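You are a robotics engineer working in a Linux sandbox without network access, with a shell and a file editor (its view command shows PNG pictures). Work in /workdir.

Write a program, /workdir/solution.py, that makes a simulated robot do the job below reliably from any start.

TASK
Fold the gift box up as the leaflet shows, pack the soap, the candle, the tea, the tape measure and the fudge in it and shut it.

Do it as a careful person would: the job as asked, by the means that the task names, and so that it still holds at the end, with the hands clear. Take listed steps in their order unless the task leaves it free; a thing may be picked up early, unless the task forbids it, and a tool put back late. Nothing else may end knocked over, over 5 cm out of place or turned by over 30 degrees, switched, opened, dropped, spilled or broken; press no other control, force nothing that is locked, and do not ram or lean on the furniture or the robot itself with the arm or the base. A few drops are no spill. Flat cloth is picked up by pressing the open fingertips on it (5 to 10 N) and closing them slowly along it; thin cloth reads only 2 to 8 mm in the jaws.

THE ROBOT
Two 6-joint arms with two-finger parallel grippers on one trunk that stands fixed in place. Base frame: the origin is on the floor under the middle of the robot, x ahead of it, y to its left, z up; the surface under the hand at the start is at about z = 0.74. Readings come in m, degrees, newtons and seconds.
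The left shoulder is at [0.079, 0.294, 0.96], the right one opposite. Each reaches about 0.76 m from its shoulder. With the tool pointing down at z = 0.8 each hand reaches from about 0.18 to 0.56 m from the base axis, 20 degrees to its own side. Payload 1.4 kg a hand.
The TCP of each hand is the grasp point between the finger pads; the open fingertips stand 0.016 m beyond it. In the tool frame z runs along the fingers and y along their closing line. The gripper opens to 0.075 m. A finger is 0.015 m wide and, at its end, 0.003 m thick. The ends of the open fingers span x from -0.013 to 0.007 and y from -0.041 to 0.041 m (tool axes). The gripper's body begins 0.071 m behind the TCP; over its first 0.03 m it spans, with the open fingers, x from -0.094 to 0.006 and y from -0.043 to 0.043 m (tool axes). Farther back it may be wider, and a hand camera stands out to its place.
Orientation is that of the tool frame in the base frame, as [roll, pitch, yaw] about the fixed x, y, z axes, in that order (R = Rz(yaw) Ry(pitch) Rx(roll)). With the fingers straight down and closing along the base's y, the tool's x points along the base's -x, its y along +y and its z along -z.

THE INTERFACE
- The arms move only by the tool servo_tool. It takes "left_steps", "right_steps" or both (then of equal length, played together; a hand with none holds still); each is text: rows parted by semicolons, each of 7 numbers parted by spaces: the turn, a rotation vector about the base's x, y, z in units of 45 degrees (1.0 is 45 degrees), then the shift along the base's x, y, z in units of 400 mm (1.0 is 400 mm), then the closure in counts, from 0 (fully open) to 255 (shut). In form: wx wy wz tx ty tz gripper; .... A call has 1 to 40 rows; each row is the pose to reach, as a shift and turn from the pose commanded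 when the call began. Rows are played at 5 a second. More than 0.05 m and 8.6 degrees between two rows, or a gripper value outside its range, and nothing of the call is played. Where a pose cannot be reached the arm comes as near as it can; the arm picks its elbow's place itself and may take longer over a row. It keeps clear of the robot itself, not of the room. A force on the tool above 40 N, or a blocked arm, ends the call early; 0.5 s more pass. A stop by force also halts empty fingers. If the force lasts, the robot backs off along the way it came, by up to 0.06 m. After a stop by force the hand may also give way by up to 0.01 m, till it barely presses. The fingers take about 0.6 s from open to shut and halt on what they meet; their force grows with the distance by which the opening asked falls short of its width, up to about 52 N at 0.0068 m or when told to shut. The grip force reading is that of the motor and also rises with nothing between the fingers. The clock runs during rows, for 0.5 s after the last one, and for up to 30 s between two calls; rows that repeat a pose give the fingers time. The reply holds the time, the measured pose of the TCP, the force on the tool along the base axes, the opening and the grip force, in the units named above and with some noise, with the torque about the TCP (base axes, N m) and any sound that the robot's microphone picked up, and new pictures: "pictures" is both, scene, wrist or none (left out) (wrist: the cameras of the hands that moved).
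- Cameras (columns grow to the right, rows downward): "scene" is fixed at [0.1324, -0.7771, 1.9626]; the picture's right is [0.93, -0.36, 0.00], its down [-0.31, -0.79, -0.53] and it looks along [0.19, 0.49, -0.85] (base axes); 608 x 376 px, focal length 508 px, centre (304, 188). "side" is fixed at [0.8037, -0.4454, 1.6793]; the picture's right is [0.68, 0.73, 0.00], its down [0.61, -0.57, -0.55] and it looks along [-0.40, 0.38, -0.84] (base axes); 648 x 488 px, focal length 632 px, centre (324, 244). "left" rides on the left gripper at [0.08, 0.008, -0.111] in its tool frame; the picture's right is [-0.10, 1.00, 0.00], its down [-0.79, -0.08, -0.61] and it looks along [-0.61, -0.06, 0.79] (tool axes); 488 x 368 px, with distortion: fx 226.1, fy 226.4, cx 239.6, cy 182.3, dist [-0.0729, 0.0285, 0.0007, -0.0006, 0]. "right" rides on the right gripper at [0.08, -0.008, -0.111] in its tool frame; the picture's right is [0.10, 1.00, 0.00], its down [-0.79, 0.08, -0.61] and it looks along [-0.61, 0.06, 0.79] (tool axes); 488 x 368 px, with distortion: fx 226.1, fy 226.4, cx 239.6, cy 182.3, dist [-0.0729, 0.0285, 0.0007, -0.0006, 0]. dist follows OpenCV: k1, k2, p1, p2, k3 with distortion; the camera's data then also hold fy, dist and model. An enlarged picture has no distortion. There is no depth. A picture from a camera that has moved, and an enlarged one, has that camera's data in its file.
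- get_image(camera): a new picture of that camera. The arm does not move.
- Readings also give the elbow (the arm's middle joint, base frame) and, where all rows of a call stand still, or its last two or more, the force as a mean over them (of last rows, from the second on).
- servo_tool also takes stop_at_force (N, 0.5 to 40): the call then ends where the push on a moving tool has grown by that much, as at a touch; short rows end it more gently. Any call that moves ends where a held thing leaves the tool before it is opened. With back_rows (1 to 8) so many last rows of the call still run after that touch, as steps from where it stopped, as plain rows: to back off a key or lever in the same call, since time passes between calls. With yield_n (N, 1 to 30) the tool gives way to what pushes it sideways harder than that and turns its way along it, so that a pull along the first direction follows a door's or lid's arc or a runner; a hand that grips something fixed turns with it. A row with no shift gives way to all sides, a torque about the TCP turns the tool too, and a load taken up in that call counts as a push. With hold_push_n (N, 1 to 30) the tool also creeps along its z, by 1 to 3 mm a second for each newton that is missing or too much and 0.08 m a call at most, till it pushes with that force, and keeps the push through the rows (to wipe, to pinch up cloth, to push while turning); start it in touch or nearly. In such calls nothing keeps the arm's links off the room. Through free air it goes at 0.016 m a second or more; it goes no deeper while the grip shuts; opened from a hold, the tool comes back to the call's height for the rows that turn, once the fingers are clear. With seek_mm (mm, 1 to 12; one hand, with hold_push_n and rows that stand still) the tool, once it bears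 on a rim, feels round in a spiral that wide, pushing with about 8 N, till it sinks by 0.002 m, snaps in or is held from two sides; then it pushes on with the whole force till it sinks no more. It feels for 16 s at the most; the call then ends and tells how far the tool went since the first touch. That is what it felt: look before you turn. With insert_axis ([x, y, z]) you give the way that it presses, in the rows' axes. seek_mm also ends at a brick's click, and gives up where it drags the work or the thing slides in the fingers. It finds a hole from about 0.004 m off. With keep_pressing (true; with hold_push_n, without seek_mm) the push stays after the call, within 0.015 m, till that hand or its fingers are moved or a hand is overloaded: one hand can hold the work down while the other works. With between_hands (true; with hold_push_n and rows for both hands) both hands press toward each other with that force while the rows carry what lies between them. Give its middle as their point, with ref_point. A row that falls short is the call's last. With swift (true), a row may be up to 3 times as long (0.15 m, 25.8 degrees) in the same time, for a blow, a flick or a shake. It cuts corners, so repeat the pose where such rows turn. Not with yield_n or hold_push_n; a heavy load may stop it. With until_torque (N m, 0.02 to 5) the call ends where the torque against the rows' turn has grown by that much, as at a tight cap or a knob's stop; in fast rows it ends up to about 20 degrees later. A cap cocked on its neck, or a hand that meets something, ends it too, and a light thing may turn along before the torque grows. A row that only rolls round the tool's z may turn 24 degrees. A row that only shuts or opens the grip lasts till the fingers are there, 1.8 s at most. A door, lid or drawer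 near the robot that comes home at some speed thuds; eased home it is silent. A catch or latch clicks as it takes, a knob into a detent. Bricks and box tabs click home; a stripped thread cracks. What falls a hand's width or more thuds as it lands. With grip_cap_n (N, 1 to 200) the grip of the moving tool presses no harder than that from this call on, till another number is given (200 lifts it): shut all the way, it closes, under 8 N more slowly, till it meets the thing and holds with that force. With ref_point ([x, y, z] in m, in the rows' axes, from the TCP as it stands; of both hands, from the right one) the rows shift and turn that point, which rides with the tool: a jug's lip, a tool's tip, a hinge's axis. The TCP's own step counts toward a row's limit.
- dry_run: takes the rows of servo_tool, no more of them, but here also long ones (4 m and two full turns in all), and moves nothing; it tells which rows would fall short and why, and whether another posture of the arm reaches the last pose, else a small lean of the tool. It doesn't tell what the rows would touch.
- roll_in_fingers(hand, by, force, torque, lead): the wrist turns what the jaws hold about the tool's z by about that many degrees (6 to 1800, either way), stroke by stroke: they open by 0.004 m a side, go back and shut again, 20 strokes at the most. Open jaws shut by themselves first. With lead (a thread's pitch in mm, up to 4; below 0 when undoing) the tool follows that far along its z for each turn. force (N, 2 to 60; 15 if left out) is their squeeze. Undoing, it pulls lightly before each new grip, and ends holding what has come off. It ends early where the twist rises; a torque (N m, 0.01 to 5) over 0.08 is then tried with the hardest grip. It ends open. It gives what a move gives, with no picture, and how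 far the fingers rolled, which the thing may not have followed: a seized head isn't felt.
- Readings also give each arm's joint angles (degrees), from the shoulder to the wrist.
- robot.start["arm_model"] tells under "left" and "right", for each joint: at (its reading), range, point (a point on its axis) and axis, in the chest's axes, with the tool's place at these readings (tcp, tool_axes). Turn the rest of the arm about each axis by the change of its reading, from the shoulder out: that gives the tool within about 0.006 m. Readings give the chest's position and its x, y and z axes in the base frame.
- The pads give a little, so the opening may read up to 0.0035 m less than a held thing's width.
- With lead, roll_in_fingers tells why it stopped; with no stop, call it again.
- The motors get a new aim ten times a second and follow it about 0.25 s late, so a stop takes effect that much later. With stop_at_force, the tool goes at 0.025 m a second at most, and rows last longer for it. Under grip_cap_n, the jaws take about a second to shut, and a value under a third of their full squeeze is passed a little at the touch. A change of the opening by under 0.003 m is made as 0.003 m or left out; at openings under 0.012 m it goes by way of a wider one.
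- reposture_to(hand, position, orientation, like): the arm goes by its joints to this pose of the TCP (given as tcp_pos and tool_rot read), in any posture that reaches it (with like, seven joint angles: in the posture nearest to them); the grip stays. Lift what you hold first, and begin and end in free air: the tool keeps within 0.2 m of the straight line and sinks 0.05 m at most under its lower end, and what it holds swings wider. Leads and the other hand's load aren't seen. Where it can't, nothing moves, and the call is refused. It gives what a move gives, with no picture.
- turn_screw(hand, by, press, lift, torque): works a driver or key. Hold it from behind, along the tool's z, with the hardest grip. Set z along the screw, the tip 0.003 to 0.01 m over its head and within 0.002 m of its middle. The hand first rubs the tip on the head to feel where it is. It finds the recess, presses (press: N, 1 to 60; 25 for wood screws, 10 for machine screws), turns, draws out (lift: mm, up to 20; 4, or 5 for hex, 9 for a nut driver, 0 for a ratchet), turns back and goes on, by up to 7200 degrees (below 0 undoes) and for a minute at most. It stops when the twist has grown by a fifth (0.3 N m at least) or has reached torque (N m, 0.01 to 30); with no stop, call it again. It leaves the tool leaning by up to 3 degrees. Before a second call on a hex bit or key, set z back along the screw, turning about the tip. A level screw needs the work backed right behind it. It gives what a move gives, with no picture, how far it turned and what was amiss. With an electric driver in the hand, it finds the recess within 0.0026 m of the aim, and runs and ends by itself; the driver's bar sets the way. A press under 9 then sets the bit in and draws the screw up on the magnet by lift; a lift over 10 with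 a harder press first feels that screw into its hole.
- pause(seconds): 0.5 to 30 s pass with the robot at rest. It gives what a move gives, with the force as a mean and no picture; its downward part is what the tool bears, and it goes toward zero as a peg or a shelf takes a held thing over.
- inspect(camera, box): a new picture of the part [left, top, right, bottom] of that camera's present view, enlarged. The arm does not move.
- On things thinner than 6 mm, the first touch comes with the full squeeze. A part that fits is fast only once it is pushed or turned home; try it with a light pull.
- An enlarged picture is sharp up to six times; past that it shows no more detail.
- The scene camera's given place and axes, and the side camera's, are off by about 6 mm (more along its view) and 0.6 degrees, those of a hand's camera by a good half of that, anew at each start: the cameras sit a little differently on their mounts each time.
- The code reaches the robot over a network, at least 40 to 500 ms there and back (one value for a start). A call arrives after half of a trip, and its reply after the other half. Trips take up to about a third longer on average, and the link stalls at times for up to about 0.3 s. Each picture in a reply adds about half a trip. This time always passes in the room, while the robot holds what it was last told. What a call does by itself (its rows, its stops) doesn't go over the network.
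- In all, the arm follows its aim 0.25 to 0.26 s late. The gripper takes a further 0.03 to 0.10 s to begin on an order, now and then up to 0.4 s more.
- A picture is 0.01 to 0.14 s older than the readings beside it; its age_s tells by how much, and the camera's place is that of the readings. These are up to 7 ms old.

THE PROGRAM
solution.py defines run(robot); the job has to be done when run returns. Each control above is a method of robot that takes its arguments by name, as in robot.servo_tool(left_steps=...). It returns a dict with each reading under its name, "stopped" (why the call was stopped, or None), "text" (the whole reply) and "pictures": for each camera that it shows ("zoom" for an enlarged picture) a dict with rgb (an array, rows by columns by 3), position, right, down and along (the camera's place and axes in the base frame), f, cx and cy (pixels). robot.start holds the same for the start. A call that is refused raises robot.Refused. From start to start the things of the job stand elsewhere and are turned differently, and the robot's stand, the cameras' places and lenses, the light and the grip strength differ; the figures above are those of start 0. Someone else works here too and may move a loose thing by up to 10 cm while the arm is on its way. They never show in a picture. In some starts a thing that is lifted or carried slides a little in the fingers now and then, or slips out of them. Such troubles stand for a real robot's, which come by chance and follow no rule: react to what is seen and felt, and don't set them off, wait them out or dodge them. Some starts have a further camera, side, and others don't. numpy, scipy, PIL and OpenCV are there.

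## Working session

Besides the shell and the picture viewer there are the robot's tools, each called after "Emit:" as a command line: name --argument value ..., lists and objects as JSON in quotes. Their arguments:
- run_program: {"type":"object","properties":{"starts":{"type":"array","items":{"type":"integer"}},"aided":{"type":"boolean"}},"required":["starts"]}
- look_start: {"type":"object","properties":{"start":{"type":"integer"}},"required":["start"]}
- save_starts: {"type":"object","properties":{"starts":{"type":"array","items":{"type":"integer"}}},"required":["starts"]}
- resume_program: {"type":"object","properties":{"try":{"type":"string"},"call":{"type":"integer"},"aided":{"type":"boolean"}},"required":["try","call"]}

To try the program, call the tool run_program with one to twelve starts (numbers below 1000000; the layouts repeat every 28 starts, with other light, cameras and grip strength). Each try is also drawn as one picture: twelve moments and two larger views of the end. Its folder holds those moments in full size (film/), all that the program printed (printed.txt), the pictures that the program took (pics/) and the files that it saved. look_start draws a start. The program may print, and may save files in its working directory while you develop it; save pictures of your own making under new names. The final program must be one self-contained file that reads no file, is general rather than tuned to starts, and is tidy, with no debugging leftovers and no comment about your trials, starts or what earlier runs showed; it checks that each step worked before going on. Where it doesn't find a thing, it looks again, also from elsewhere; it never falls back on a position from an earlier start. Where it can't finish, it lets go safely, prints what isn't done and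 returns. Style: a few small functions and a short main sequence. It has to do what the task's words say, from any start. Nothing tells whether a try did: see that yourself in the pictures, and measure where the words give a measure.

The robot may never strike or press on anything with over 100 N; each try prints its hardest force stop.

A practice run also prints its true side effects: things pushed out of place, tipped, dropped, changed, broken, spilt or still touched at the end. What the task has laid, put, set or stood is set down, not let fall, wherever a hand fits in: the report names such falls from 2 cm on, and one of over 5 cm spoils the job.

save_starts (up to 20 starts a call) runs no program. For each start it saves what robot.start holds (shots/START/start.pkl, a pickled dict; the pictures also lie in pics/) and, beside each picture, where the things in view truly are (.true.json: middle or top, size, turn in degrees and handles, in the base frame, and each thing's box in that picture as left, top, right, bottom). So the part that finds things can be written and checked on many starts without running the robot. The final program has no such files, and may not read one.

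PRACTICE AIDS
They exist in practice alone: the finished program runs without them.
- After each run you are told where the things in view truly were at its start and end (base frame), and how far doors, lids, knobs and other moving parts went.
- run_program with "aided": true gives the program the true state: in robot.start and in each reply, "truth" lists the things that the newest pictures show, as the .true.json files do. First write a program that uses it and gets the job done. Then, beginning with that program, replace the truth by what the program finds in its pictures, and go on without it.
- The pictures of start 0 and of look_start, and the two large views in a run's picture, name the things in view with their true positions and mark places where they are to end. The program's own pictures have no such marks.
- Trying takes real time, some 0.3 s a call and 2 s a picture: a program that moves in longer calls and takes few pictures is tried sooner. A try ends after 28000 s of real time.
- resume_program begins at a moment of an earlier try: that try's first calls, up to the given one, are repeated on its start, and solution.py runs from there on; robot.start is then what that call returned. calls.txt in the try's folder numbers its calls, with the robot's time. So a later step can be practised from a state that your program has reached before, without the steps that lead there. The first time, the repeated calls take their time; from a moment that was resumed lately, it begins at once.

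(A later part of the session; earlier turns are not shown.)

```bash
cd /workdir; cat dev/slide.py dev/fold.py
```

```text
# ---------------------------------------------------------------- sliding the box about

SLACK = .012
PRESS_POINTS = ([('base', x, y) for x in (-.04, 0, .04) for y in (-.045, 0, .045)]
                + [('LID', x, y) for x in (-.04, 0, .04) for y in (.03, .085, .13)]
                + [(name, x, .025) for name in ('FW', 'IW', 'LF') for x in (-.045, .045)])


def press_points(job):
    """Points of the box that lie flat on the table, in its frame."""
    frames = folded(job.angles)
    P = np.array([apply(frames[name], (x, y, CARD / 2)) for name, x, y in PRESS_POINTS if frames[name][2, 2] > .998])
    return P[off_things(job, apply(job.box, P)) > .01]


def plan_drag(job, path):
    """A point for each hand to press on, and how many poses of the path they can lead the box through."""
    points = press_points(job)
    P = apply(path, points)
    raised = rim(job.angles)
    raised = raised[raised[:, 2] > .012]
    able, q = {}, {}
    for hand, arm in job.arms.items():
        T = upright(hand, P, most=40, steady=True)
        q[hand] = arm.solve(T)
        able[hand] = np.minimum(ease(job, hand, T, 0, 15), ease(job, hand, shift(z=.06) @ T, 0)) - 99 * (P[..., 0] < job.edge + .02)
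        if len(raised):
            able[hand] -= 99 * np.array([[clear_of_box(tip, 0, apply(B, raised)) < .008 for tip in tips] for B, tips in zip(path, T)])
    gap = between_arms(job, {'left': q['left'][:, :, None], 'right': q['right'][:, None]})
    score = np.minimum(np.minimum(able['left'][:, :, None], able['right'][:, None]), (gap - .03) / .003)
    span = norm(points[:, None] - points)
    score = np.minimum.accumulate(score - 99 * (span < .15))
    n = (score > 1).sum(0)
    i, j = np.unravel_index(np.argmax(10 * n + .5 * np.where(score > 1, score, 10).min(0).clip(0, 10) + 12 * span.clip(0, .3)
                                      + RANDOM.uniform(0, 3 * job.mishaps, n.shape)), n.shape)
    return {'left': points[i], 'right': points[j]}, n[i, j]


def drag(job, tracks, force):
    """Press shut fingertips on something flat and lead them along their tracks: they grip it better than the table does."""
    poses = {hand: upright(hand, P, most=40, steady=True) for hand, P in tracks.items()}
    for hand in sorted(poses, key=lambda hand: apart(job.arms[hand].goal, poses[hand][0])[0]):
        travel(job, hand, shift(z=.07) @ poses[hand][0], 0)
        job.move(hand, shift(z=.008) @ poses[hand][0], step=.02)
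    paths = {}
    for hand, T in poses.items():
        way = np.gradient(tracks[hand], axis=0)
        pulls = np.c_[.47 * force * way / (norm(way)[:, None] + .0005), 0 * way]
        paths[hand] = ([(T[0], 0, push) for push in [FREE] + job.arms[hand].pressing(T[0], down(force))]
                       + [(P, 0, down(force) + pull) for P, pull in zip(T, pulls)] + [(T[-1], 0, down(force) + pulls[-1])] * 2
                       + [(T[-1], 0, down(force) * part) for part in (1, .6, .3, 0)]
                       + [(shift(z=z) @ T[-1], 0, FREE) for z in (.01, .03, .05, .07)])
    job.play_together(paths)


def wall_grips(job):
    """The ways to hold the box by a wall that stands."""
    ways, frames = [], folded(job.angles)
    for name in ('RS', 'LS', 'FW'):
        if job.angles[name] > 60 and (name != 'FW' or tilt(job, 'IW') > 170):
            card = rim(job.angles, .01, without=[name, 'WT', 'IW'])
            for along, yaw, slant in itertools.product((-.05, 0, .05), (0, 180), (-15, 0, 15, 30)):
                T = frames[name] @ shift(along, .029, .0035 * (name == 'FW')) @ spin('x', 90) @ spin('z', yaw) @ spin('y', slant)
                if clear_of_box(T, .04, card) > .005:
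                    ways += [Way(hand, np.array([T, shift(z=.05) @ T]), .04, abs(slant) * .05) for hand in SIDE]
    return ways


def lead_by_wall(job, way, spot):
    hand = way.hand
    T = way.poses(on_the_way(job.box, spot, 3 + int((apart(job.box, spot) / (.015, .05)).max())))
    rest(job, OTHER[hand])
    travel(job, hand, T[0, 1], way.width, height=.075)
    job.move(hand, T[0, 0], step=.015)
    job.play(hand, [(T[0, 0], 0, FREE)] * 5 + [(P, 0, FREE) for P in T[:, 0]] + [(T[-1, 0], 0, FREE)] * 2, grip_cap_n=200); note(job, 'led')
    job.box = spot
    back_off(job, hand, .03)


def slide_box(job, spot):
    """Slide the box toward the spot as far as one hold goes: by a wall if one stands, else pressed down by both hands."""
    path = on_the_way(job.box, spot, 10)
    scores = {way: np.minimum.accumulate(way.score(job, path)) for way in wall_grips(job)}
    way = max(scores, key=lambda way: (scores[way] > 1).sum() + .1 * scores[way].clip(0, 9).mean(), default=None)
    if way and (n := (scores[way] > 1).sum()) > 2:
        log('lead %d/11 by' % n, way.hand, I_(way.poses(np.eye(4))[0, :3, 3] * 1000))
        with attempt(job, way.hand, slid=.012):
            lead_by_wall(job, way, path[n - 1])
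        return
    points, n = plan_drag(job, path)
    log('drag %d/11 by' % n, *[I_(p[:2] * 1000) for p in points.values()])
    if n < 2:
        raise Trouble('no hold to slide the box by')
    for hand in SIDE:
        rest(job, hand)
    far = max(norm(apply(path[n - 1], p) - apply(path[0], p)) for p in points.values())
    path = on_the_way(job.box, path[n - 1], 3 + int(far / .008), 1 + SLACK / (far + .003))
    tracks = {hand: apply(path, p) for hand, p in points.items()}
    with attempt(job, 'left', slid=.02):
        try:
            drag(job, tracks, (16, 12, 9)[job.mishaps % 3])
        finally:
            job.box = path[np.argmin(sum(norm((P - job.arms[hand].tip()[:3, 3])[:, :2]) for hand, P in tracks.items()))]


def arrange(job, steps, later=list):
    """Have the box where these steps can be done, if possible the later ones too, and return the way for each."""
    spot = None
    for _ in range(10):
        ways, scores = zip(*(best(job, ways) for ways in steps()))
        if min(scores) > (4 + 3 * min(job.mishaps, 2) if spot is None else 2):
            return ways
        if spot is None:
            spot, score = find_spot(job, steps() + later())
            if score < 4:
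                spot, score = max((spot, score + 3), find_spot(job, steps()), key=lambda found: found[1])
            log('spot %s %.0f score %.1f (here %.1f)' % (spot[:2, 3].round(3), heading(spot), score, min(scores)))
            if score < min(scores) + 2 and min(scores) > 0:
                return ways
            if score < 0:
                break
        slide_box(job, spot)
    raise Trouble('found no place for the box that suits the next step')


# ---------------------------------------------------------------- folding a panel up between the fingers

BEND = {'RS': 162, 'LS': 162, 'IW': 45, 'RLW': 167, 'LLW': 167, 'LF': 124}
STANDS = {'RS': 85, 'LS': 85, 'IW': 4.5, 'RLW': 87, 'LLW': 87, 'LF': 52}


def unit(degrees):
    return np.array([0, np.cos(np.radians(degrees)), np.sin(np.radians(degrees))])


def tilt(job, name):
    return job.angles[name] + job.angles['WT'] * (name == 'IW')


def tilted(name, angle):
    """The angles of the creases that bend when a panel is tilted so far; the inner wall has two."""
    return {'WT': angle / 2, 'IW': angle / 2} if name == 'IW' else {name: angle}


class Straddle:
    """The hand astride a crease, closing across it. Points are in the crease's frame, with y outward and z up."""

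    def __init__(self, job, name, along, flip, slant):
        self.name = name
        self.crease = folded({**job.angles, **tilted(name, 0)})[next(iter(tilted(name, 0)))] @ shift(along)
        self.turn = spin('z', 90 - 90 * flip) @ spin('y', -slant)

    def edge(self, angle):
        """The lower corner of the panel's free edge."""
        return (self.name == 'IW') * WIDTH['WT'] * unit(angle / 2) + WIDTH[self.name] * unit(angle) + CARD / 2 * unit(angle - 90)

    def jaws(self, B, inner, lean, opening, *forces):
        """Pose, opening and push, given the inner fingertip's place and the lean toward the inside."""
        H = B @ self.crease
        T = H @ pose(inner + opening / 2 * unit(lean) + (0, 0, .003 * max(0, unit(lean)[2]))) @ spin('x', 180 + lean) @ self.turn
        return T, opening, FREE + wrench(T, *((apply(H, p), H[:3, :3] @ f) for p, f in forces))


class Stroke(Straddle):
    """One fingertip holds the card down inside a crease, while the other finger brings the panel up and over.

    The panel's edge cannot slide on the pad until it stands steeply to the closing line, so at first the
    hand rolls with it. A flat panel thus rises only a little; the next stroke gets farther round it."""

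    def __init__(self, job, name, along, flip, slant, most):
        super().__init__(job, name, along, flip, slant)
        self.start, self.force = tilt(job, name), 23
        self.flat = self.edge(self.start)[2] < .0045
        free = WIDE - self.edge(self.start)[1]
        self.most = min(most, 30 if self.flat else 90)
        self.plan(max(.012, free / 2 - .002) if self.flat else np.clip(free - .008, .012, WIDTH[name] + .008))

    def plan(self, inside):
        """The panel's angles and the hand's leans, with the inner fingertip so far inside the crease."""
        self.inner, self.steps, most, width = np.array([0, -inside, CARD / 2]), [], self.most, WIDTH[self.name]
        grip = 0 if self.flat else (self.edge(self.start) - self.inner)[2]
        for angle in np.arange(self.start, BEND[self.name] + 1.75, 3.5):
            span, over = self.edge(angle) - self.inner, .8 * width * unit(angle) + CARD / 2 * unit(angle - 90) - self.inner
            rolling = np.degrees(np.arctan2(span[2], span[1]) - np.arcsin(min(1, grip / norm(span))))
            if (rolling > most + 1 and angle - most < 58) or (angle - 90 > most and (inside * unit(most)[2] < .019 or inside < width * unit(180 - angle)[1] + .005)):
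                break
            lean = min(most, max(rolling, angle - 85))
            self.steps.append((angle, lean if angle < 130 else min(lean, np.degrees(np.arctan2(over[2], over[1])))))

    def touch(self, angle, lean):
        """Where the outer finger meets the panel."""
        beyond = (self.edge(angle) - self.inner) @ unit(lean + 90) / (unit(angle) @ unit(lean + 90))
        return self.edge(angle) - unit(angle) * (beyond if angle - 90 > lean else 0)

    def row(self, B, angle, lean, opening=None, part=1):
        outer, bend = self.touch(angle, lean), min(1, (angle - self.start) / 12)
        lift = CREASE / norm(outer) * bend * unit(angle + 90)
        return self.jaws(B, self.inner, lean, opening or (outer - self.inner) @ unit(lean), (outer, lift), (self.inner, (0, -4 * bend, -part * self.force) - lift))


def strokes(job, name):
    ways, card = [], rim(job.angles, .01, without=[name, 'IW', 'WT'])
    span = {'RS': .045, 'LS': .045, 'IW': 0}.get(name, .03)
    for along, flip, slant, most in itertools.product({-span, 0, span}, (1, -1), (-24, -12, 0, 12, 24), (38, 30)):
        stroke = Stroke(job, name, along, flip, slant, most)
        steepest = max(stroke.steps, key=lambda step: step[::-1])
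        first, last = (stroke.row(np.eye(4), *step, WIDE)[0] for step in (stroke.steps[0], steepest))
        keys = np.array([first, stroke.row(np.eye(4), *steepest)[0], shift(z=.06) @ first, last @ shift(z=-.04)])
        gap = min(clear_of_box(T, width, card) for T, width in zip(keys, (WIDE, .03, WIDE, WIDE)))
        if gap > 0:
            cost = abs(along) * 30 + (slant / 12) ** 2 + (38 - most) * .5 + 500 * max(0, .006 - gap)
            rests = apply(stroke.crease, [stroke.inner, stroke.edge(0) * stroke.flat])
            ways += [Way(hand, keys, (.07, .035, .07, .07), cost, rests, [21, 15], stroke=stroke) for hand in SIDE]
    return ways


def close_on_edge(job, hand, stroke):
    """Come down astride the crease and close on the panel's edge. A low panel stops the jaws, which tells where the inner finger stands."""
    first, low = stroke.steps[0], stroke.start < 27
    T, _, push = stroke.row(job.box, first[0], -1 * stroke.flat, WIDE)
    travel(job, hand, shift(z=.07) @ T, WIDE, height=.06)
    job.move(hand, shift(z=.009) @ T, step=.012)
    job.settle(hand)
    job.plant(hand, T, push)
    note(job, 'pressed %s inside %.0f to %.0f lean %.0f' % (stroke.name, -1000 * stroke.inner[1], *stroke.steps[-1]))
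    stroke.force -= np.clip(job.force(hand)[2] - 26, 0, 5)
    span, push = stroke.row(job.box, *first)[1], push * stroke.force / 23
    rows = [(T, width, push) if stroke.flat else stroke.row(job.box, *first, width) for width in np.linspace(WIDE, span, 5)]
    rows += [(rows[-1][0], span - (.014 if low else .006), rows[-1][2])] * (5 if low else 2)
    job.play(hand, rows, grip_cap_n=18 if stroke.flat else 14 if stroke.steps[-1][0] < 135 else 20)
    note(job, 'closed')
    if job.opening(hand) < span - .011:
        raise Trouble('the finger missed the edge')
    if low and not stroke.flat:
        stroke.plan(max(.01, job.opening(hand) + .001 - span - stroke.inner[1]))


def make_stroke(job, hand, stroke):
    rest(job, OTHER[hand])
    close_on_edge(job, hand, stroke)
    rows, tight = [stroke.row(job.box, *step) for step in stroke.steps], .014 if stroke.flat else .003
    job.angles.update(tilted(stroke.name, .6 * (stroke.steps[-1][0] - (24 if stroke.name == 'IW' else 12))))
    job.play(hand, [(T, width - tight, push) for T, width, push in rows[1:] + rows[-1:] * 4])
    note(job, 'top')
    steepest = max(stroke.steps, key=lambda step: step[::-1])
    opening = np.r_[np.arange(stroke.row(job.box, *steepest)[1], WIDE, .004), WIDE]
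    job.play(hand, rows[:stroke.steps.index(steepest):-2] + [stroke.row(job.box, *steepest, width, .87) for width in opening])
    back_off(job, hand, WIDE, .04)


def fold_panel(job, name):
    whole = 0
    for _ in range(18):
        if tilt(job, name) > STANDS[name] * (.95 if whole > 1 else 1):
            return
        way, = arrange(job, lambda: [strokes(job, name)], lambda: [strokes(imagined(job, **{name: 45}), name)] * (name != 'IW'))
        with attempt(job, way.hand, [name]):
            make_stroke(job, way.hand, way.stroke)
            whole += way.stroke.steps[-1][0] > BEND[name] - 4
    raise Trouble('the panel %s does not stay up' % name)


def fold_up(job, *names):
    """Fold these panels up, the handiest first."""
    names = list(names)
    while names:
        names.sort(key=lambda name: best(job, strokes(job, name))[1])
        fold_panel(job, names.pop())
```

```bash
cd /workdir; cat dev/tray.py dev/lid.py
```

```text
# ---------------------------------------------------------------- ears and front wall: one hand works, one holds the box down


WALL = -.088
BEND.update(RFE=161, LFE=161, RBE=164, LBE=164)
STANDS.update(RFE=84, LFE=84, RBE=86, LBE=86)


def pins(hand, places):
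    def way(x, y):
        poses = lambda B: upright(hand, apply(B, [(x, y, CARD), (x, y, .07)]), 4, 14)
        return Way(hand, poses, .06, abs(x) * 40, [(x, y, 0)], [14])
    return [way(x, y) for x, y in places]


def pin(job, work, poses, force):
    """Hold the box down with the other hand's fingertips, as far from the working hand as need be."""
    def worth(way):
        T = way.poses(job.box)[0]
        gap = min(clear_of_box(T, way.width, apply(poses, hand_points(.05)).reshape(-1, 3)), clear_of_box(poses, .05, apply(T, hand_points(way.width))))
        return min(work.beside(job, way, job.box[None])[0], 12) - 400 * max(0, .05 - gap), gap
    way = max(work.holds, key=worth)
    T, above = way.poses(job.box)
    note(job, 'pin at %s: %s' % (way.rests, np.round(worth(way), 3)))
    rest(job, work.hand)
    travel(job, way.hand, above, way.width)
    job.move(way.hand, shift(z=.01) @ T, step=.02)
    job.press(way.hand, T, down(force))


def ear_hold(job, name, flip, angles):
    """Poses that hold an ear by its faces from above, its side wall upright. A hand that bulges toward the crease keeps farther off."""
    E = np.array([folded({**job.angles, PANELS[name][0]: 90, name: angle})[name] for angle in angles])
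    along, height, slant = (.044, .025, 0) if flip > 0 else (.05, .029, -12)
    return planar(*apply(E, (0, along, 0))[:, :2].T, np.degrees(np.arctan2(flip * E[:, 1, 1], flip * E[:, 0, 1]))) @ shift(z=height) @ spin('y', slant) @ DOWN


def ear_turns(job, name):
    hand = job.front if name[1] == 'F' else OTHER[job.front]
    places = itertools.product((-.03, .03), (.17, .22) if name[1] == 'F' else (-.045,) if job.angles['FW'] > 10 else (-.17,))
    ways, holds = [], pins(OTHER[hand], places)
    for flip in (1, -1) if job.angles[name] < 60 else (1,):
        T = ear_hold(job, name, flip, np.r_[np.linspace(job.angles[name], BEND[name], 4), 90])
        ways.append(Way(hand, np.r_[T, shift(z=.045) @ T[[0, -1]]], .03, 1.5 * (1 - flip), holds=holds, flip=flip))
    return ways


def turn_ear(job, name, way):
    hand = way.hand
    T = job.box @ ear_hold(job, name, way.flip, np.r_[np.arange(job.angles[name], BEND[name], 6), [BEND[name]] * 10, np.linspace(BEND[name], 96, 10)])
    pin(job, way, T, 14)
    seen, stood = (apply(job.box @ folded({**job.angles, **side})[name], (0, .044, 0)) for side in ({}, {PANELS[name][0]: 90}))
    over = shift(*2 * (seen - stood)[:2]) @ T[0]
    travel(job, hand, shift(z=.05) @ over, .065)
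    job.move(hand, over, step=.015)
    job.play(hand, [(between(over, T[0], t), .065 * (1 - t), FREE) for t in (.2, .4, .6, .8, 1, 1)], grip_cap_n=20)
    job.grip(hand, 0, 4)
    note(job, 'holds %s flip %d' % (name, way.flip))
    if job.opening(hand) < .001:
        raise Trouble('the ear is not between the fingers')
    job.play(hand, [(P, 0, FREE) for P in T[:-10]]); note(job, 'top')
    job.angles[name] = 88
    job.play(hand, [(P, 0, FREE) for P in T[-10:]])
    back_off(job, hand, .035)
    back_off(job, OTHER[hand])


def fold_ear(job, name, later):
    for turns in range(5):
        if job.angles[name] > STANDS[name] - 2 * max(0, turns - 1):
            return
        way, = arrange(job, lambda: [ear_turns(job, name)], lambda: [ear_turns(job, other) for other in later])
        with attempt(job, way.hand, [name]):
            turn_ear(job, name, way)
    raise Trouble('the ear %s does not stay in' % name)


def fold_ears(job):
    for name, *later in (('RFE', 'LFE'), ('LFE',), ('RBE', 'LBE'), ('LBE',)):
        fold_ear(job, name, later)


# Front wall's angle, fold, place on the inner wall, hand's lean, gap to the front wall, push of the inner finger and of the outer one.
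ROLL = [(90, 22, .03, -20, .03, 8, 0), (90, 45, .028, -20, .03, 9, 0), (89, 65, .028, -20, .03, 9, 0), (84, 82, .028, -20, .028, 9.5, -1),
        (82, 98, .028, -19, .02, 10, -1), (82, 112, .029, -16, .007, 10, 0), (83, 126, .031, -12, 0, 10, 3), (84, 140, .033, -8, 0, 9, 6),
        (86, 150, .036, -5, 0, 9, 9)]


def begun(job):
    return job.angles['FW'] > 30 or tilt(job, 'IW') > 45


class Front(Straddle):
    """The hand across the front wall, which rises together with the inner wall as one long flap."""

    REACH = WIDTH['FW'] + WIDTH['WT'] + WIDTH['IW']

    def __init__(self, job, flip, slant):
        super().__init__(job, 'FW', 0, flip, slant)
        self.wall, self.fold = (job.angles['FW'], min(tilt(job, 'IW'), 125)) if begun(job) else (45, 11)

    def by_outer(self, B, outer, lean, opening, force=(0, 0, 0)):
        return self.jaws(B, outer - opening * unit(lean), lean, opening, (outer, force))

    def lifting(self, B):
        """The outer finger slips under the flap's edge and carries it up."""
        rows = [self.by_outer(B, vec(0, self.REACH + .014, z), -35, .05) for z in (.06, .04, .025, .012, .006, .002)]
        rows += [self.by_outer(B, vec(0, self.REACH + y, 0), -35, .05, (0, -2, -3)) for y in np.arange(.014, -.009, -.0025)]
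        for angle in np.arange(2, 89, 3.5):
            radius, lean, opening, thrust = (np.interp(angle, (0, 40, 88), v) for v in ((.096, .086, .084), (-35, -30, -15), (.05, .04, .03), (4, 2, 0)))
            rows.append(self.by_outer(B, radius * unit(angle), lean, opening, 3 * min(1, angle / 12) * unit(angle + 90) - thrust * unit(angle)))
        return rows + rows[-1:] * 2 + [self.by_outer(B, radius * unit(angle), -15, .03) for radius, angle in ((.09, 70), (.1, 55), (.12, 50), (.14, 50))]

    def wiping(self, B, wall, fold, along, lean, gap, press, inward):
        """The inner fingertip presses on the inner wall, so far along it, and the outer one keeps a gap from the front wall or backs it."""
        out = unit(wall - 90)
        inner = WIDTH['FW'] * unit(wall) + WIDTH['WT'] * unit(wall + min(.8 * fold, 80)) + along * unit(wall + fold) + CARD / 2 * unit(wall + fold - 90)
        opening = (CARD / 2 + gap - inner @ out) / (unit(lean) @ out)
        return self.jaws(B, inner, lean, opening, (inner, press * unit(wall + 90 + fold)), (inner + opening * unit(lean), -inward * out))

    def rolling(self, B):
        """The wall's top bends first, till it lies on the ears, then the inner wall. A roll that has sprung open is first stood up by the outer finger."""
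        if self.fold < 50:
            keys = [(self.wall - 24, self.fold, .032, -20, .03, 0, 0), (self.wall + 12, self.fold, .03, -20, .03, 2, 0), (90, self.fold, .03, -20, .03, 3, 0)]
            rows, keys = [], keys + [key for key in ROLL if key[1] > self.fold]
        else:
            rows = [self.by_outer(B, .04 * unit(angle) + CARD / 2 * unit(angle - 90), np.interp(angle, (50, 90), (-35, -22)), WIDE, 4 * ramp(angle, self.wall, 90) * unit(angle + 90))
                    for angle in np.arange(self.wall - 22, 91, 4)]
            keys = [(90, self.fold - 20, .03, -22, 0, 0, 4)] + [(*key[:4], 0, key[5], max(3, key[6])) for key in ROLL if key[1] > self.fold]
        rows += [self.wiping(B, *key) for a, b in zip(keys, keys[1:]) for key in np.linspace(a, b, 4, endpoint=False)] + [self.wiping(B, *keys[-1])]
        return [(rows[0][0] @ shift(z=-back), *rows[0][1:]) for back in (.07, .045, .02)] + rows

    def pinching(self, B, *keys):
        """The fingers on both sides of the rolled wall, for each opening, height, push down and lean toward the inside."""
        rows = [self.by_outer(B, vec(0, CARD / 2, height), lean, max(width, .011), (0, -3, -downward)) for width, height, downward, lean in keys]
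        return [(T, key[0], push) for (T, _, push), key in zip(rows, keys)]


def front_rolls(job):
    ways, holds = [], []
    for yaw, slant in ((0, -15), (180, 15), (0, 0), (180, 0), (270, 0)):
        T = shift(0, .025, CARD) @ spin('y', slant) @ spin('x', -26 if slant or yaw == 270 else -16) @ spin('z', yaw) @ DOWN
        holds.append(Way(OTHER[job.front], np.array([T, shift(z=.07) @ T]), 0, 0 if slant else 3, [(0, .025, 0)], [18]))
    for flip, slant in itertools.product((1, -1), (-15, 0, 15)):
        front = Front(job, flip, slant)
        rows = front.pinching(np.eye(4), (.02, .004, 0, 0)) + front.rolling(np.eye(4))[::-1] + ([] if begun(job) else front.lifting(np.eye(4)))
        ways.append(Way(job.front, np.array([row[0] for row in rows[::6]]), .05, abs(slant) * .2, [(0, -.085, 0), (0, -.21, 0)], [14], holds, front=front))
    return ways


def roll_front(job, way):
    """Roll the inner wall over till its tabs meet the floor, pinch it at its foot, which brings them over their slots, and draw it down."""
    hand, other, front = way.hand, job.arms[OTHER[way.hand]], way.front
    lifting, rolling = front.lifting(job.box), front.rolling(job.box)
    pin(job, way, np.array([row[0] for row in lifting + rolling]), 18)
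    pinned = other.goal, other.width, other.push

    def work(rows, cap):
        with contextlib.suppress(Slipped):
            job.play_together({hand: rows, other.hand: [pinned] * len(rows)}, grip_cap_n=cap)
        note(job, 'rolling')

    if not begun(job):
        travel(job, hand, lifting[0][0], lifting[0][1], height=.06)
        job.play(hand, lifting); note(job, 'let go')
        job.angles.update(tilted('IW', 12), FW=44)
    travel(job, hand, rolling[0][0], rolling[0][1], height=.08)
    job.play(hand, rolling[:-24], grip_cap_n=14); note(job, 'rolled')
    job.angles.update(tilted('IW', 93), FW=50)
    for k in range(-24, 0, 4):
        work(rolling[k:][:4] + [rolling[k + 3]], 14)
    for _ in range(3):
        work(front.pinching(job.box, *((.031, .005, force, 0) for force in (4, 8, 12, 16, 16, 16))), 200)
        work(front.pinching(job.box, *((width, .005, 1, 0) for width in (.026, .02, .014, 0, 0, 0, 0, 0))), 200)
        if .0065 < job.opening(hand) < .013:
            job.angles.update(tilted('IW', 178), FW=89, RS=89, LS=89, RFE=90, LFE=90)
            work(front.pinching(job.box, *[(.013, .022, 0, 0)] * 5), 200)
            work(front.pinching(job.box, *[(0, .022, 0, 0)] * 5, *[(0, .02, 22 * part, 12 * part) for part in (.2, .4, .6, .8, 1, 1, 1, 1, .5, 0)]), 16)
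            if job.clicks:
                break
    back_off(job, hand, .03)
    back_off(job, other.hand)


def wall_presses(job):
    ways = []
    for hand, yaw, slant in itertools.product(SIDE, (90, 270), (-10, 0, 10)):
        T = shift(0, WALL + .001, .052) @ spin('y', slant) @ spin('z', yaw) @ DOWN
        ways.append(Way(hand, np.array([T, shift(z=.03) @ T]), 0, abs(slant) * .2, [(0, WALL, 0)], [22]))
    return ways


def seat_front(job, way):
    T, above = way.poses(job.box)
    rest(job, OTHER[way.hand])
    travel(job, way.hand, above, 0, height=.08)
    job.move(way.hand, shift(z=.012) @ T, step=.01)
    job.settle(way.hand)
    job.press(way.hand, T, down(26)); note(job, 'seated')
    back_off(job, way.hand)


def lock_front(job):
    for tries in range(7):
        if job.clicks:
            return job.angles.update(FW=90, WT=90, IW=90)
        if tries % 2 and job.angles['FW'] > 78 and tilt(job, 'IW') > 160:
            step, ways = seat_front, wall_presses
        else:
            step, ways = roll_front, front_rolls
            if not begun(job):
                fold_panel(job, 'IW')
        way, = arrange(job, lambda: [ways(job)])
        with attempt(job, way.hand, ['FW', 'IW']):
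            step(job, way)
    raise Trouble('the inner wall does not click in')


# ---------------------------------------------------------------- shutting the lid

HANDOVER = 150
SPRUNG = {'BW': 47, 'LID': 45}

# The lid's swing, the outer fingertip's place before the flap's crease, its push on the flap, the other's on the lid, and the hand's lean.
TUCK = [(150, -.008, 8, 1.5, 20), (150, -.008, 10, 1.5, 20), (160, -.008, 10, 1.5, 20), (167, -.008, 9, 2, 20), (170, -.002, 0, 5, 20),
        (176, .004, 0, 6, 0), (181, .005, 0, 8, -6), (181, .005, 0, 12, -6)]


def swung(job, angle, lead=0):
    """The panels' frames with the lid swung up so far from the table, 180 being shut, and the back wall so far ahead."""
    back = min(88, lead + np.interp(angle, (0, 40, 95, 130, 150, 180), (0, 30, 66, 80, 86, 88)))
    return folded({**job.angles, 'BW': back, 'LID': angle - back})


def swing(job):
    return job.angles['BW'] + job.angles['LID']


def wall_holds(job, grip=True):
    """The hand grips the front wall from above, or stands before it as a stop, leaning out of the lid's way."""
    ways, place = [], shift(0, WALL, .027) if grip else shift(y=-.101) @ spin('x', 25)
    for yaw, slant in itertools.product((0, 180), (-24, -12, 0, 12, 24)):
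        T = place @ spin('y', slant) @ spin('z', yaw) @ DOWN
        ways.append(Way(job.front, np.array([T, shift(z=.055) @ T]), .04 * grip, abs(slant) * .1, [place[:3, 3] * (1, 1, 0)], [8]))
    return ways


def flap_hold(job, B, angle, grip):
    """The flap between the fingers. A pull along the lid keeps it straight, so that it is the back wall that bends."""
    frames = swung(job, angle)
    T = B @ frames['LF'] @ shift(y=.017) @ spin('x', 90) @ spin('z', grip[0]) @ spin('y', grip[1])
    return T, 0, np.r_[np.interp(angle, (3, 12, 35, 60), (0, 5, 5, 2)) * (B @ frames['LID'])[:3, 1], 0, 0, 0]


def flap_lifts(job):
    ways = []
    for *grip, top in itertools.product((0, 180), (-30, -15, 0, 15, 30), (63, 54, 45)):
        T = np.array([flap_hold(job, np.eye(4), angle, grip)[0] for angle in (0, top / 2, top)])
        ways.append(Way(OTHER[job.front], np.r_[T, T[:2] @ shift(z=-.05)], .04, abs(grip[1]) * .1 + (63 - top) * .3, grip=grip, top=top))
    return ways


def from_behind(tip, lean, yaw, slant):
    return pose(tip) @ spin('x', -lean) @ spin('y', slant) @ spin('z', yaw) @ DOWN


def behind_lid(job, B, angle, grip, low):
    """The shut fingers on the lid's outside: low down if it stands, else from its far end they slide toward the crease as it comes over."""
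    L = swung(job, angle, -8 * (angle < 90) * low)['LID']
    along, lean = .045 if low else np.interp(angle, (0, 100, HANDOVER), (.148, .148, .08)), np.interp(angle - 30 * low, (30, 90), (42, 30))
    tip = apply(L, (0, along, -CARD / 2 - .003 * np.cos(np.radians(angle / 2))))
    return B @ from_behind(tip, lean, *grip), 0, np.r_[min(3, .2 / along) * np.clip(angle / HANDOVER, 0, 1) * (B @ L)[:3, 2], 0, 0, 0]


def behind_box(B, grip, gap, force=0., height=.038):
    return B @ from_behind((0, .098 + gap, height), 30, *grip), 0, np.r_[-force * B[:3, 1], 0, 0, 0]


def lid_sweeps(job):
    ways, low = [], swing(job) > 75
    angles = np.arange(max(6, swing(job) - 33), HANDOVER - 12 * low + 1, 3)
    for grip in itertools.product((0, 180), (-30, -15, 0, 15, 30)):
        T = np.array([behind_lid(job, np.eye(4), angle, grip, low)[0] for angle in np.linspace(*angles[[0, -1]], 5)] + [behind_box(np.eye(4), grip, 0)[0]])
        ways.append(Way(OTHER[job.front], np.r_[T, T[:2] @ shift(z=-.06)], 0, abs(grip[1]) * .05, grip=grip, angles=angles, low=low))
    return ways


def astride_edge(job, B, grip, angle, out, tuck=0., press=1.5, lean=20):
    """The open hand across the lid's front edge: one fingertip on the lid, the other before the flap, so far out from its crease."""
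    L = B @ swung(job, angle)['LID'] @ shift(0, WIDTH['LID'] + out - .07, -CARD / 2)
    T = L @ spin('x', lean) @ shift(y=WIDE / 2) @ spin('y', grip[1]) @ spin('z', grip[0])
    return T, WIDE, wrench(T, (apply(L @ spin('x', lean), (0, WIDE, 0)), -tuck * L[:3, 1]), (L[:3, 3], press * L[:3, 2]))


def flap_tucks(job):
    ways = []
    for grip in itertools.product((0, 180), (-30, -15, 0, 15, 30)):
        T = np.array([astride_edge(job, np.eye(4), grip, *key)[0] for key in (TUCK[-1], TUCK[3], TUCK[0], (HANDOVER, .036))])
        ways.append(Way(job.front, np.r_[T, shift(z=.05) @ T[-1:]], WIDE, abs(grip[1]) * .1, forces=[12], grip=grip))
    return ways


def hold_wall(job, way):
    T, above = way.poses(job.box)
    travel(job, way.hand, above, way.width)
    job.move(way.hand, T, step=.012)
    job.grip(way.hand, 0, 5, grip_cap_n=40)
    job.play(way.hand, [(T, 0, down(force)) for force in (2, 4, 6, 8, 8)])
    note(job, 'holds wall')


def leave_wall(job, way):
    arm = job.arms[way.hand]
    job.play(way.hand, [(arm.goal, 0, FREE)] * 2 + [(arm.goal, .75 * way.width, FREE)] * 3, grip_cap_n=200)
    job.move(way.hand, shift(z=.035) @ arm.goal, pose(job.box[:3, :3] @ (0, -.1, .06)) @ arm.goal, step=.015)


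def raise_lid(job, hold, way):
    """Lift the lid by its flap, so that it stays high enough for a fingertip to get under it."""
    rows = [flap_hold(job, job.box, angle, way.grip) for angle in np.arange(swing(job), way.top + 1, 3)]
    rest(job, way.hand)
    hold_wall(job, hold)
    travel(job, way.hand, rows[0][0] @ shift(z=-.055), .04)
    job.move(way.hand, rows[0][0], step=.012)
    job.grip(way.hand, 0, 5, grip_cap_n=30)
    job.angles.update(BW=17, LID=0)
    job.play(way.hand, rows + rows[-1:] * 3); note(job, 'lifted')
    job.play(way.hand, [(T, 0, FREE) for T, *_ in rows[:int(.3 * len(rows)):-2]])
    back_off(job, way.hand, .05, .055)
    leave_wall(job, hold)


def sweep_lid(job, way, hold):
    """Push the lid up and over, while the other hand holds the box for as long as the lid leaves it room."""
    hand, rows = way.hand, [behind_lid(job, job.box, angle, way.grip, way.low) for angle in way.angles]
    behind, held = pose(.06 * job.box[:3, 1]) @ rows[0][0], len(rows) if way.low else (way.angles < 118).sum()
    hold_wall(job, hold)
    travel(job, hand, shift(z=.08) @ behind, 0, height=.07)
    job.move(hand, behind, rows[0][0], step=.02)
    job.play(hand, rows[:held]); note(job, 'swept')
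    job.angles.update(SPRUNG)
    leave_wall(job, hold)
    rest(job, hold.hand)
    job.play(hand, rows[held - 1:]); note(job, 'swept')


def tuck_flap(job, way, sweep):
    """One hand takes the lid over, folds the flap in and lowers it behind the front wall, while the other backs the box."""
    hand, B, flap = way.hand, job.box, np.radians(job.angles['LF'])
    edge = functools.partial(astride_edge, job, B, way.grip)
    meets, clear = .025 / np.tan(flap) + .002, .04 * np.cos(flap) + .016
    travel(job, hand, shift(z=.05) @ edge(HANDOVER, clear)[0], WIDE, height=.12)
    job.play(hand, job.line(hand, edge(HANDOVER, clear)[0], step=.01) + [edge(HANDOVER, clear)] * 2)
    note(job, 'taken over')
    goal = job.arms[sweep.hand].goal
    job.move(sweep.hand, pose(B[:3, :3] @ (0, .01, .02)) @ goal, behind_box(B, sweep.grip, .02, 0, .085)[0], behind_box(B, sweep.grip, .015)[0], step=.02)
    keys = [(HANDOVER, clear, 0, 1.5, 20), (HANDOVER, meets, 0, 1.5, 20)] + TUCK
    for k, (a, b) in enumerate(zip(keys, keys[1:])):
        steps = np.linspace(a, b, 7)[1:]
        job.play_together({hand: [edge(*key) for key in steps], sweep.hand: [behind_box(B, sweep.grip, 0, key[2]) for key in steps]})
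        note(job, 'key %d' % k)
    shut = edge(180, .005, 0, 0, -6)[0]
    job.play(hand, [edge(180, .005, 0, press, -6) for press in (8, 4, 0)] + job.line(hand, shift(z=.05) @ shut, step=.008, hold=2)); note(job, 'up')
    job.move(sweep.hand, behind_box(B, sweep.grip, .02)[0], behind_box(B, sweep.grip, .03, 0, .09)[0], step=.015)


def find_lid(job):
    """With the arms out of the way, see whether the lid has stayed shut or how far it has sprung back."""
    for hand in SIDE:
        rest(job, hand)
    states = [{**job.angles, 'BW': back, 'LID': lid} for back, lid in ((17, 0), (45, 0), (45, 22), (47, 45), (20, 45), (70, 60), (88, 90))]
    view = picture(job, 'scene', apply(job.box, np.vstack([rim(angles) for angles in states])))
    job.angles = job.sight.likeliest(view, job.box, states)
    look_at_box(job, job.front, {name: job.angles[name] for name in SPRUNG}, .015)


def shut_lid(job):
    for tries in range(7):
        if swing(job) > 170:
            return
        if swing(job) < 9:
            fold_up(job, *[name for name in ('LLW', 'RLW') if job.angles[name] < 83])
            hold, lift, *_ = arrange(job, lambda: [wall_holds(job), flap_lifts(job), lid_sweeps(job), flap_tucks(job)])
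            log('lift', lift.grip, lift.top)
            with attempt(job, lift.hand, SPRUNG):
                raise_lid(job, hold, lift)
            continue
        sweep, tuck, hold = arrange(job, lambda: [lid_sweeps(job), flap_tucks(job), wall_holds(job, swing(job) <= 75)])
        log('sweep', sweep.grip, sweep.low, 'tuck', tuck.grip, 'BW %.0f LID %.0f' % (job.angles['BW'], job.angles['LID'])); checkpoint(job, str(_N[0]), 0); log('BEFORE SWEEP', _N[0])
        try:
            sweep_lid(job, sweep, hold)
            tuck_flap(job, tuck, sweep)
        except Trouble as trouble:
            log('trying again:', str(trouble)[:60])
            lift_hands(job)
        find_lid(job)
        fixed_view(job, at=(0, 0, .04), w=100); log(true_angles(job.now))
    if swing(job) < 170:
        raise Trouble('the lid does not stay shut')
```

```bash
cd /workdir; cat dev/pack.py; for s in 58 61 67 70 71 72 73 74 75 76 77 78; do echo $s $(grep CHECKPOINT runs/092_start$s/out.txt | awk '{print $2":"$3}') $(grep -c 'trying again\|AGAIN' runs/092_start$s/out.txt) $(tail -n 3 runs/092_start$s/calls.txt | tail -n 1 | cut -c1-40); done; ls -la --time-style=full-iso runs/092_start*/out.txt
```

```text
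# ---------------------------------------------------------------- moving the things

LOW_HOLD = .008


def grips(name, slants, skews=(0,), shifts=(0,)):
    """Fingertip poses in a thing's frame, across its narrow side, and how much each is worth less."""
    turn, slant, skew, back = (a.ravel() for a in np.meshgrid(np.arange(0, 360, THINGS[name].alike), slants, skews, shifts))
    G = spin('z', turn) @ shift(-back, 0, LOW_HOLD + abs(slant) * 1e-4) @ spin('z', skew) @ spin('y', -slant) @ DOWN
    return G, abs(slant) * .1 + abs(skew) * .2 + back * 200


def free_of_others(job, name, T, width):
    """Whether the fingers, open so wide, miss the other things."""
    P = apply(T, [(x, y * (width / 2 + .004), 0) for x in (-.015, .006) for y in (1, -1)])
    free = np.ones(T.shape[:-2], bool)
    for other, place in job.things.items():
        if other != name:
            free &= (abs(apply(inv(place), P)[..., :2]) > np.array([THINGS[other].length, THINGS[other].width]) / 2 + .002).any(-1).all(-1)
    return free


def opening_for(job, name):
    """How wide to open the jaws round a thing: in the box there is little room."""
    return THINGS[name].width + .013 if floor_under(job, job.things[name]) else WIDE


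def picking(job, name, hand, G):
    T, width, card = job.things[name] @ G, opening_for(job, name), apply(job.box, rim(job.angles, .01))
    free = free_of_others(job, name, T, width - .005) & [clear_of_box(P, width, card) > .001 for P in T]
    return np.min([ease(job, hand, P, WIDE) for P in (T, T @ shift(z=-.08), shift(z=.06) @ T)], 0) - 10 * ~free


def plan_carry(job, name, places, worth, G, cost):
    """The best score, hand, grip and place to take a thing to."""
    found = []
    for hand in SIDE:
        pick = picking(job, name, hand, G)
        for k in np.flatnonzero(pick > 1):
            put = np.minimum(ease(job, hand, places @ G[k], .06), ease(job, hand, shift(z=.06) @ places @ G[k], .06))
            score = np.where(put > 3, np.minimum(np.minimum(put, pick[k]), 12) - cost[k] + worth, -99)
            found.append((score.max(), hand, G[k], places[score.argmax()]))
    return max(found, key=lambda f: f[0], default=(-99, None, None, None))


def reach_for(job, name, hand, G):
    """Bring the open hand over a thing and look. True if it lies about where the grip was planned for."""
    before = job.things[name]
    rest(job, OTHER[hand])
    travel(job, hand, before @ G @ shift(z=-.08), WIDE)
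    return look_for(job, name, hand) and (apart(before, job.things[name]) < (.012, .17)).all()


def carry(job, name, hand, G, place, height):
    """Take a thing to a place, with the fingertips so high on the way. True if it was set down there."""
    thing, arm, done = THINGS[name], job.arms[hand], False
    if not reach_for(job, name, hand, G):
        return False
    T = shift(z=floor_under(job, job.things[name])) @ job.things[name] @ G
    try:
        job.move(hand, T @ shift(z=-.045), T, step=.012, width=opening_for(job, name), hold=1)
        job.grip(hand, 0, 7, grip_cap_n=thing.squeeze)
        note(job, 'picked ' + name)
        if abs(job.opening(hand) - thing.width) < .01:
            x, _, z = (inv(T) @ arm.tip())[:3, 3]
            job.move(hand, shift(z=height) @ T, step=.015)
            T = place @ G @ shift(x, 0, z)
            travel(job, hand, shift(z=height) @ T, height=height)
            job.move(hand, shift(z=.026) @ T, step=.012)
            job.settle(hand); note(job, 'above')
            job.move(hand, T, step=.006, hold=1); note(job, 'down')
            job.things[name], done = planar(*place[:2, 3], heading(place)), True
    except Trouble as trouble:
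        log('trying again:', str(trouble)[:60])
        if not arm.width and not isinstance(trouble, Slipped):
            with contextlib.suppress(Trouble):
                job.move(hand, shift(z=T[2, 3] - arm.goal[2, 3]) @ arm.goal, step=.006)
    job.grip(hand, min(WIDE, max(job.opening(hand), thing.width - .002) + .008), 4, grip_cap_n=200)
    out = arm.goal @ shift(z=-.025)
    job.move(hand, out, shift(z=max(0, .09 - out[2, 3])) @ out, step=.012)
    look_for(job, name, hand)
    return done


def way_to_draw(job, name, hand):
    """The shift that brings a thing nearer to a shoulder without meeting anything."""
    centre = job.things[name][:3, 3]
    pulls = apply(spin('z', bearing(hand, centre) + np.arange(-45, 46, 15)), (-.08, 0, 0))
    others = np.vstack([apply(job.box, rim(job.angles))] + [apply(T, THINGS[other].outline()) for other, T in job.things.items() if other != name])
    gaps = norm((centre + pulls)[:, None] - others).min(-1) - THINGS[name].radius
    return pulls[np.argmax(gaps.clip(max=.01) - .5 * norm(centre + pulls - SHOULDER[hand]))]


def pad_on_top(job, name, hand, pull):
    """A pose of the outstretched, rolled hand in which the upper finger's pad lies on a thing and the lower finger hangs beside it."""
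    thing, place = THINGS[name], job.things[name]
    half = np.array([thing.length, thing.width]) / 2

    def beside(P):
        P = abs(apply(inv(place), P.reshape(-1, 3))[:, :2]).reshape(*P.shape[:-1], 2) - half + thing.corners.max()
        return norm(P.clip(0)) + P.max(-1).clip(max=0) - thing.corners.max()
    x, y, lean, roll = (a.ravel() for a in np.meshgrid(*np.linspace(-half, half, 15).T, np.arange(44, 63, 3), (-55, -45, -35, 35, 45, 55)))
    pad = apply(place, vec(x, y, HEIGHT))
    T = pose(pad) @ spin('z', bearing(hand, place[:3, 3])) @ spin('y', -lean) @ spin('z', roll) @ DOWN
    half_gap = shift(y=-.012 * np.sign(T[:, 2, 1]))
    lower = apply(T @ half_gap @ half_gap, [(0, 0, 0), (-.008, 0, -.01), (-.015, 0, -.02)])
    fits = (beside(pad) < -.007) & (beside(pad + .014 * pull / norm(pull)) < 0) & ((beside(lower) > .006) & (lower[..., 2] > .005)).all(-1)
    T, pad, lean = (T @ half_gap)[fits], pad[fits], lean[fits]
    bare = copy.copy(job)
    bare.things = {other: P for other, P in job.things.items() if other != name}
    score = np.min([ease(bare, hand, pose(d) @ T) for d in (np.zeros(3), pull, (0, 0, .04))], 0)
    if not (score > 0).any():
        raise Trouble('the %s is out of reach' % name)
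    k = np.argmax(score.clip(max=4) - 99 * (score < 0) - .05 * lean - 1000 * norm(np.cross(pad - place[:3, 3], pull)) + RANDOM.uniform(0, job.mishaps, len(T)))
    log('draw', name, 'score %.1f' % score[k], I_(pull * 1000), I_(apply(inv(place), pad[k]) * 1000), lean[k], roll[fits][k])
    return T[k]


def draw_nearer(job, name):
    """Pull a thing that no grip reaches toward the robot."""
    centre = job.things[name][:3, 3]
    hand = min(SIDE, key=lambda hand: norm(SHOULDER[hand] - centre))
    pull = way_to_draw(job, name, hand)
    T, push = pad_on_top(job, name, hand, pull), down((4, 7, 10)[job.mishaps % 3])
    if reach_for(job, name, hand, inv(job.things[name]) @ shift(z=.02) @ T):
        T = pose(job.things[name][:3, 3] - centre) @ T
        job.move(hand, shift(z=.03) @ T, shift(z=.01) @ T, step=.012, width=.024, hold=1)
        job.settle(hand)
        job.press(hand, T, push); note(job, 'on top')
        job.move(hand, pose(pull) @ T, step=.006, push=push + np.r_[25 * pull, 0, 0, 0]); note(job, 'drawn')
        job.things[name] = pose(pull) @ job.things[name]
        job.move(hand, shift(z=.04) @ job.arms[hand].goal, shift(z=.04) @ job.arms[hand].goal @ shift(z=-.04), step=.012)
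        job.grip(hand, WIDE, 1)
        look_for(job, name, hand)
        job.mishaps = (job.mishaps + 1) * int(norm(job.things[name][:3, 3] - centre) < .015)


def parking(job, name):
    """Places at the table's ends, and what each is worth."""
    x, y, turn = (a.ravel() for a in np.meshgrid(job.edge + np.arange(.06, .34, .015), [.44, .47, .5, .53, .56], np.arange(-60, 300, 30)))
    y = y * np.sign(job.things[name][1, 3])
    P = planar(x, y, turn)
    free = (off_leaflet(job, P[:, :3, 3]) > .1) & (y > job.ends[0] + .06) & (y < job.ends[1] - .06) & (np.hypot(x - .06, abs(y) - .3) < .53)
    free &= norm(P[:, None, :3, 3] - apply(job.box, rim(job.angles))).min(-1) > .06
    for other, place in job.things.items():
        if other != name:
            free &= norm(P[:, :2, 3] - place[:2, 3]) > .092
    way = np.degrees(np.arctan2(abs(y) - .3, x - .06)) * np.sign(y)
    return P[free], (60 * (abs(y) - .53) - 30 * (x - job.edge) - .05 * abs(wrap(turn - way, 180)))[free]


def clear_table(job):
    """Put the things at the table's ends, where they are in easy reach and out of the blank's way."""
    left = [name for name in THINGS if abs(job.things[name][1, 3]) < .485
            or max(picking(job, name, hand, grips(name, (0, 8, 16))[0]).max() for hand in SIDE) < 8]
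    for _ in range(16):
        if not left:
            return look_at_box(job, job.front)
        left.sort(key=lambda name: -abs(job.things[name][1, 3]))
        for name in left:
            score, hand, G, place = plan_carry(job, name, *parking(job, name), *grips(name, (-10, 0, 10, 20, 30, 40, 48), (-25, 0, 25), (0, .012)))
            if score > -50:
                log('park', name, hand, '%.1f' % score, I_(place[:2, 3] * 1000))
                if carry(job, name, hand, G, place, .045):
                    left.remove(name)
                break
        else:
            draw_nearer(job, left[0])
    raise Trouble('the things cannot be cleared away')


def in_box(job, name, slack=0.):
    """Whether a thing lies in the box, clear of where the lid's wings and flap go."""
    P = apply(inv(job.box) @ job.things[name], THINGS[name].outline())
    return (abs(P[:, :2] - (0, .005)) < (.079 + slack, .084 + slack)).all()


def placings(job, name):
    """The ways to put a thing in its slot, held so that it can also be picked up."""
    x, y, turn, lean = THINGS[name].slot
    slot = shift(x, y, CARD) @ spin('z', turn) @ shift(z=.001 * (lean != 0) + LOW_HOLD) @ spin('x', lean) @ shift(z=-LOW_HOLD)
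    ways = []
    for hand, slant in itertools.product(SIDE, (-8, 0, 8, 16, 24)):
        G, cost = grips(name, [slant])
        pick = picking(job, name, hand, G)
        for flip in (0, 180) * int(pick.max() > 3):
            T = slot @ spin('z', flip) @ G[0]
            ways.append(Way(hand, np.array([T, shift(z=.07) @ T]), .06, cost[0] + max(0, 10 - pick.max()), grip=G[pick.argmax()]))
    return ways


def pack(job, name):
    for tries in range(6):
        way, = arrange(job, lambda: [placings(job, name)], lambda: [placings(job, other) for other in job.things if not in_box(job, other)])
        carry(job, name, way.hand, way.grip, way.poses(job.box)[0] @ inv(way.grip), .072)
        look_at_box(job, way.hand)
        T = inv(job.box) @ job.things[name]; log('placed', name, I_(T[:2, 3] * 1000), '%.0f' % heading(T), 'slot', THINGS[name].slot, in_box(job, name))
        if in_box(job, name, .003 * tries):
            return
    raise Trouble('the %s is not in the box' % name)


def pack_all(job):
    for name in list(job.things):
        pack(job, name)
        del job.things[name]
58 survey:38 clear:135 sides:323 ears:405 front:444 wings:636 pack:722 shut:814 2 814 1954.5 s get_image
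61 survey:38 3 135 266.8 s servo_tool
67 survey:39 clear:102 sides:441 ears:519 front:554 wings:707 pack:806 shut:859 14 859 2014.9 s get_image
70 survey:38 clear:116 6 889 2039.6 s get_image
71 survey:38 clear:97 sides:286 6 294 711.1 s get_image
72 survey:38 clear:108 sides:390 ears:459 front:498 wings:646 pack:734 shut:1113 5 1113 2828.2 s get_image
73 survey:38 clear:108 sides:288 ears:362 front:401 wings:560 pack:646 shut:753 0 753 1757.3 s get_image
74 survey:38 clear:95 sides:341 ears:417 front:455 wings:642 pack:732 shut:785 3 785 2028.5 s get_image
75 survey:38 clear:108 sides:349 ears:425 front:471 wings:621 pack:708 shut:923 6 923 2357.1 s get_image
76 survey:38 clear:110 sides:312 ears:386 front:431 wings:648 pack:737 shut:784 4 784 1987.0 s get_image
77 survey:38 clear:115 sides:285 ears:359 5 976 2530.8 s get_image
78 survey:38 clear:126 sides:418 ears:492 front:534 wings:683 pack:771 shut:826 6 826 2134.7 s get_image
-rw-r--r-- 1 agent agent 24483 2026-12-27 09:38:36.246932682 +0000 runs/092_start58/out.txt
-rw-r--r-- 1 agent agent  5105 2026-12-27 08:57:05.623730068 +0000 runs/092_start61/out.txt
-rw-r--r-- 1 agent agent 27029 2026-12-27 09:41:32.845666984 +0000 runs/092_start67/out.txt
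-rw-r--r-- 1 agent agent 26126 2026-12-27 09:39:49.921649236 +0000 runs/092_start70/out.txt
-rw-r--r-- 1 agent agent  9502 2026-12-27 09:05:36.695754500 +0000 runs/092_start71/out.txt
-rw-r--r-- 1 agent agent 40615 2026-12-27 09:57:55.311904546 +0000 runs/092_start72/out.txt
-rw-r--r-- 1 agent agent 23248 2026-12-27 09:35:53.487131561 +0000 runs/092_start73/out.txt
-rw-r--r-- 1 agent agent 24462 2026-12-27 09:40:43.112542696 +0000 runs/092_start74/out.txt
-rw-r--r-- 1 agent agent 27538 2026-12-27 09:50:34.986512876 +0000 runs/092_start75/out.txt
-rw-r--r-- 1 agent agent 24230 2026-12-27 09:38:46.968884939 +0000 runs/092_start76/out.txt
-rw-r--r-- 1 agent agent 67710 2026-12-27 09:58:05.211355762 +0000 runs/092_start77/out.txt
-rw-r--r-- 1 agent agent 26578 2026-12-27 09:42:54.503861481 +0000 runs/092_start78/out.txt
```

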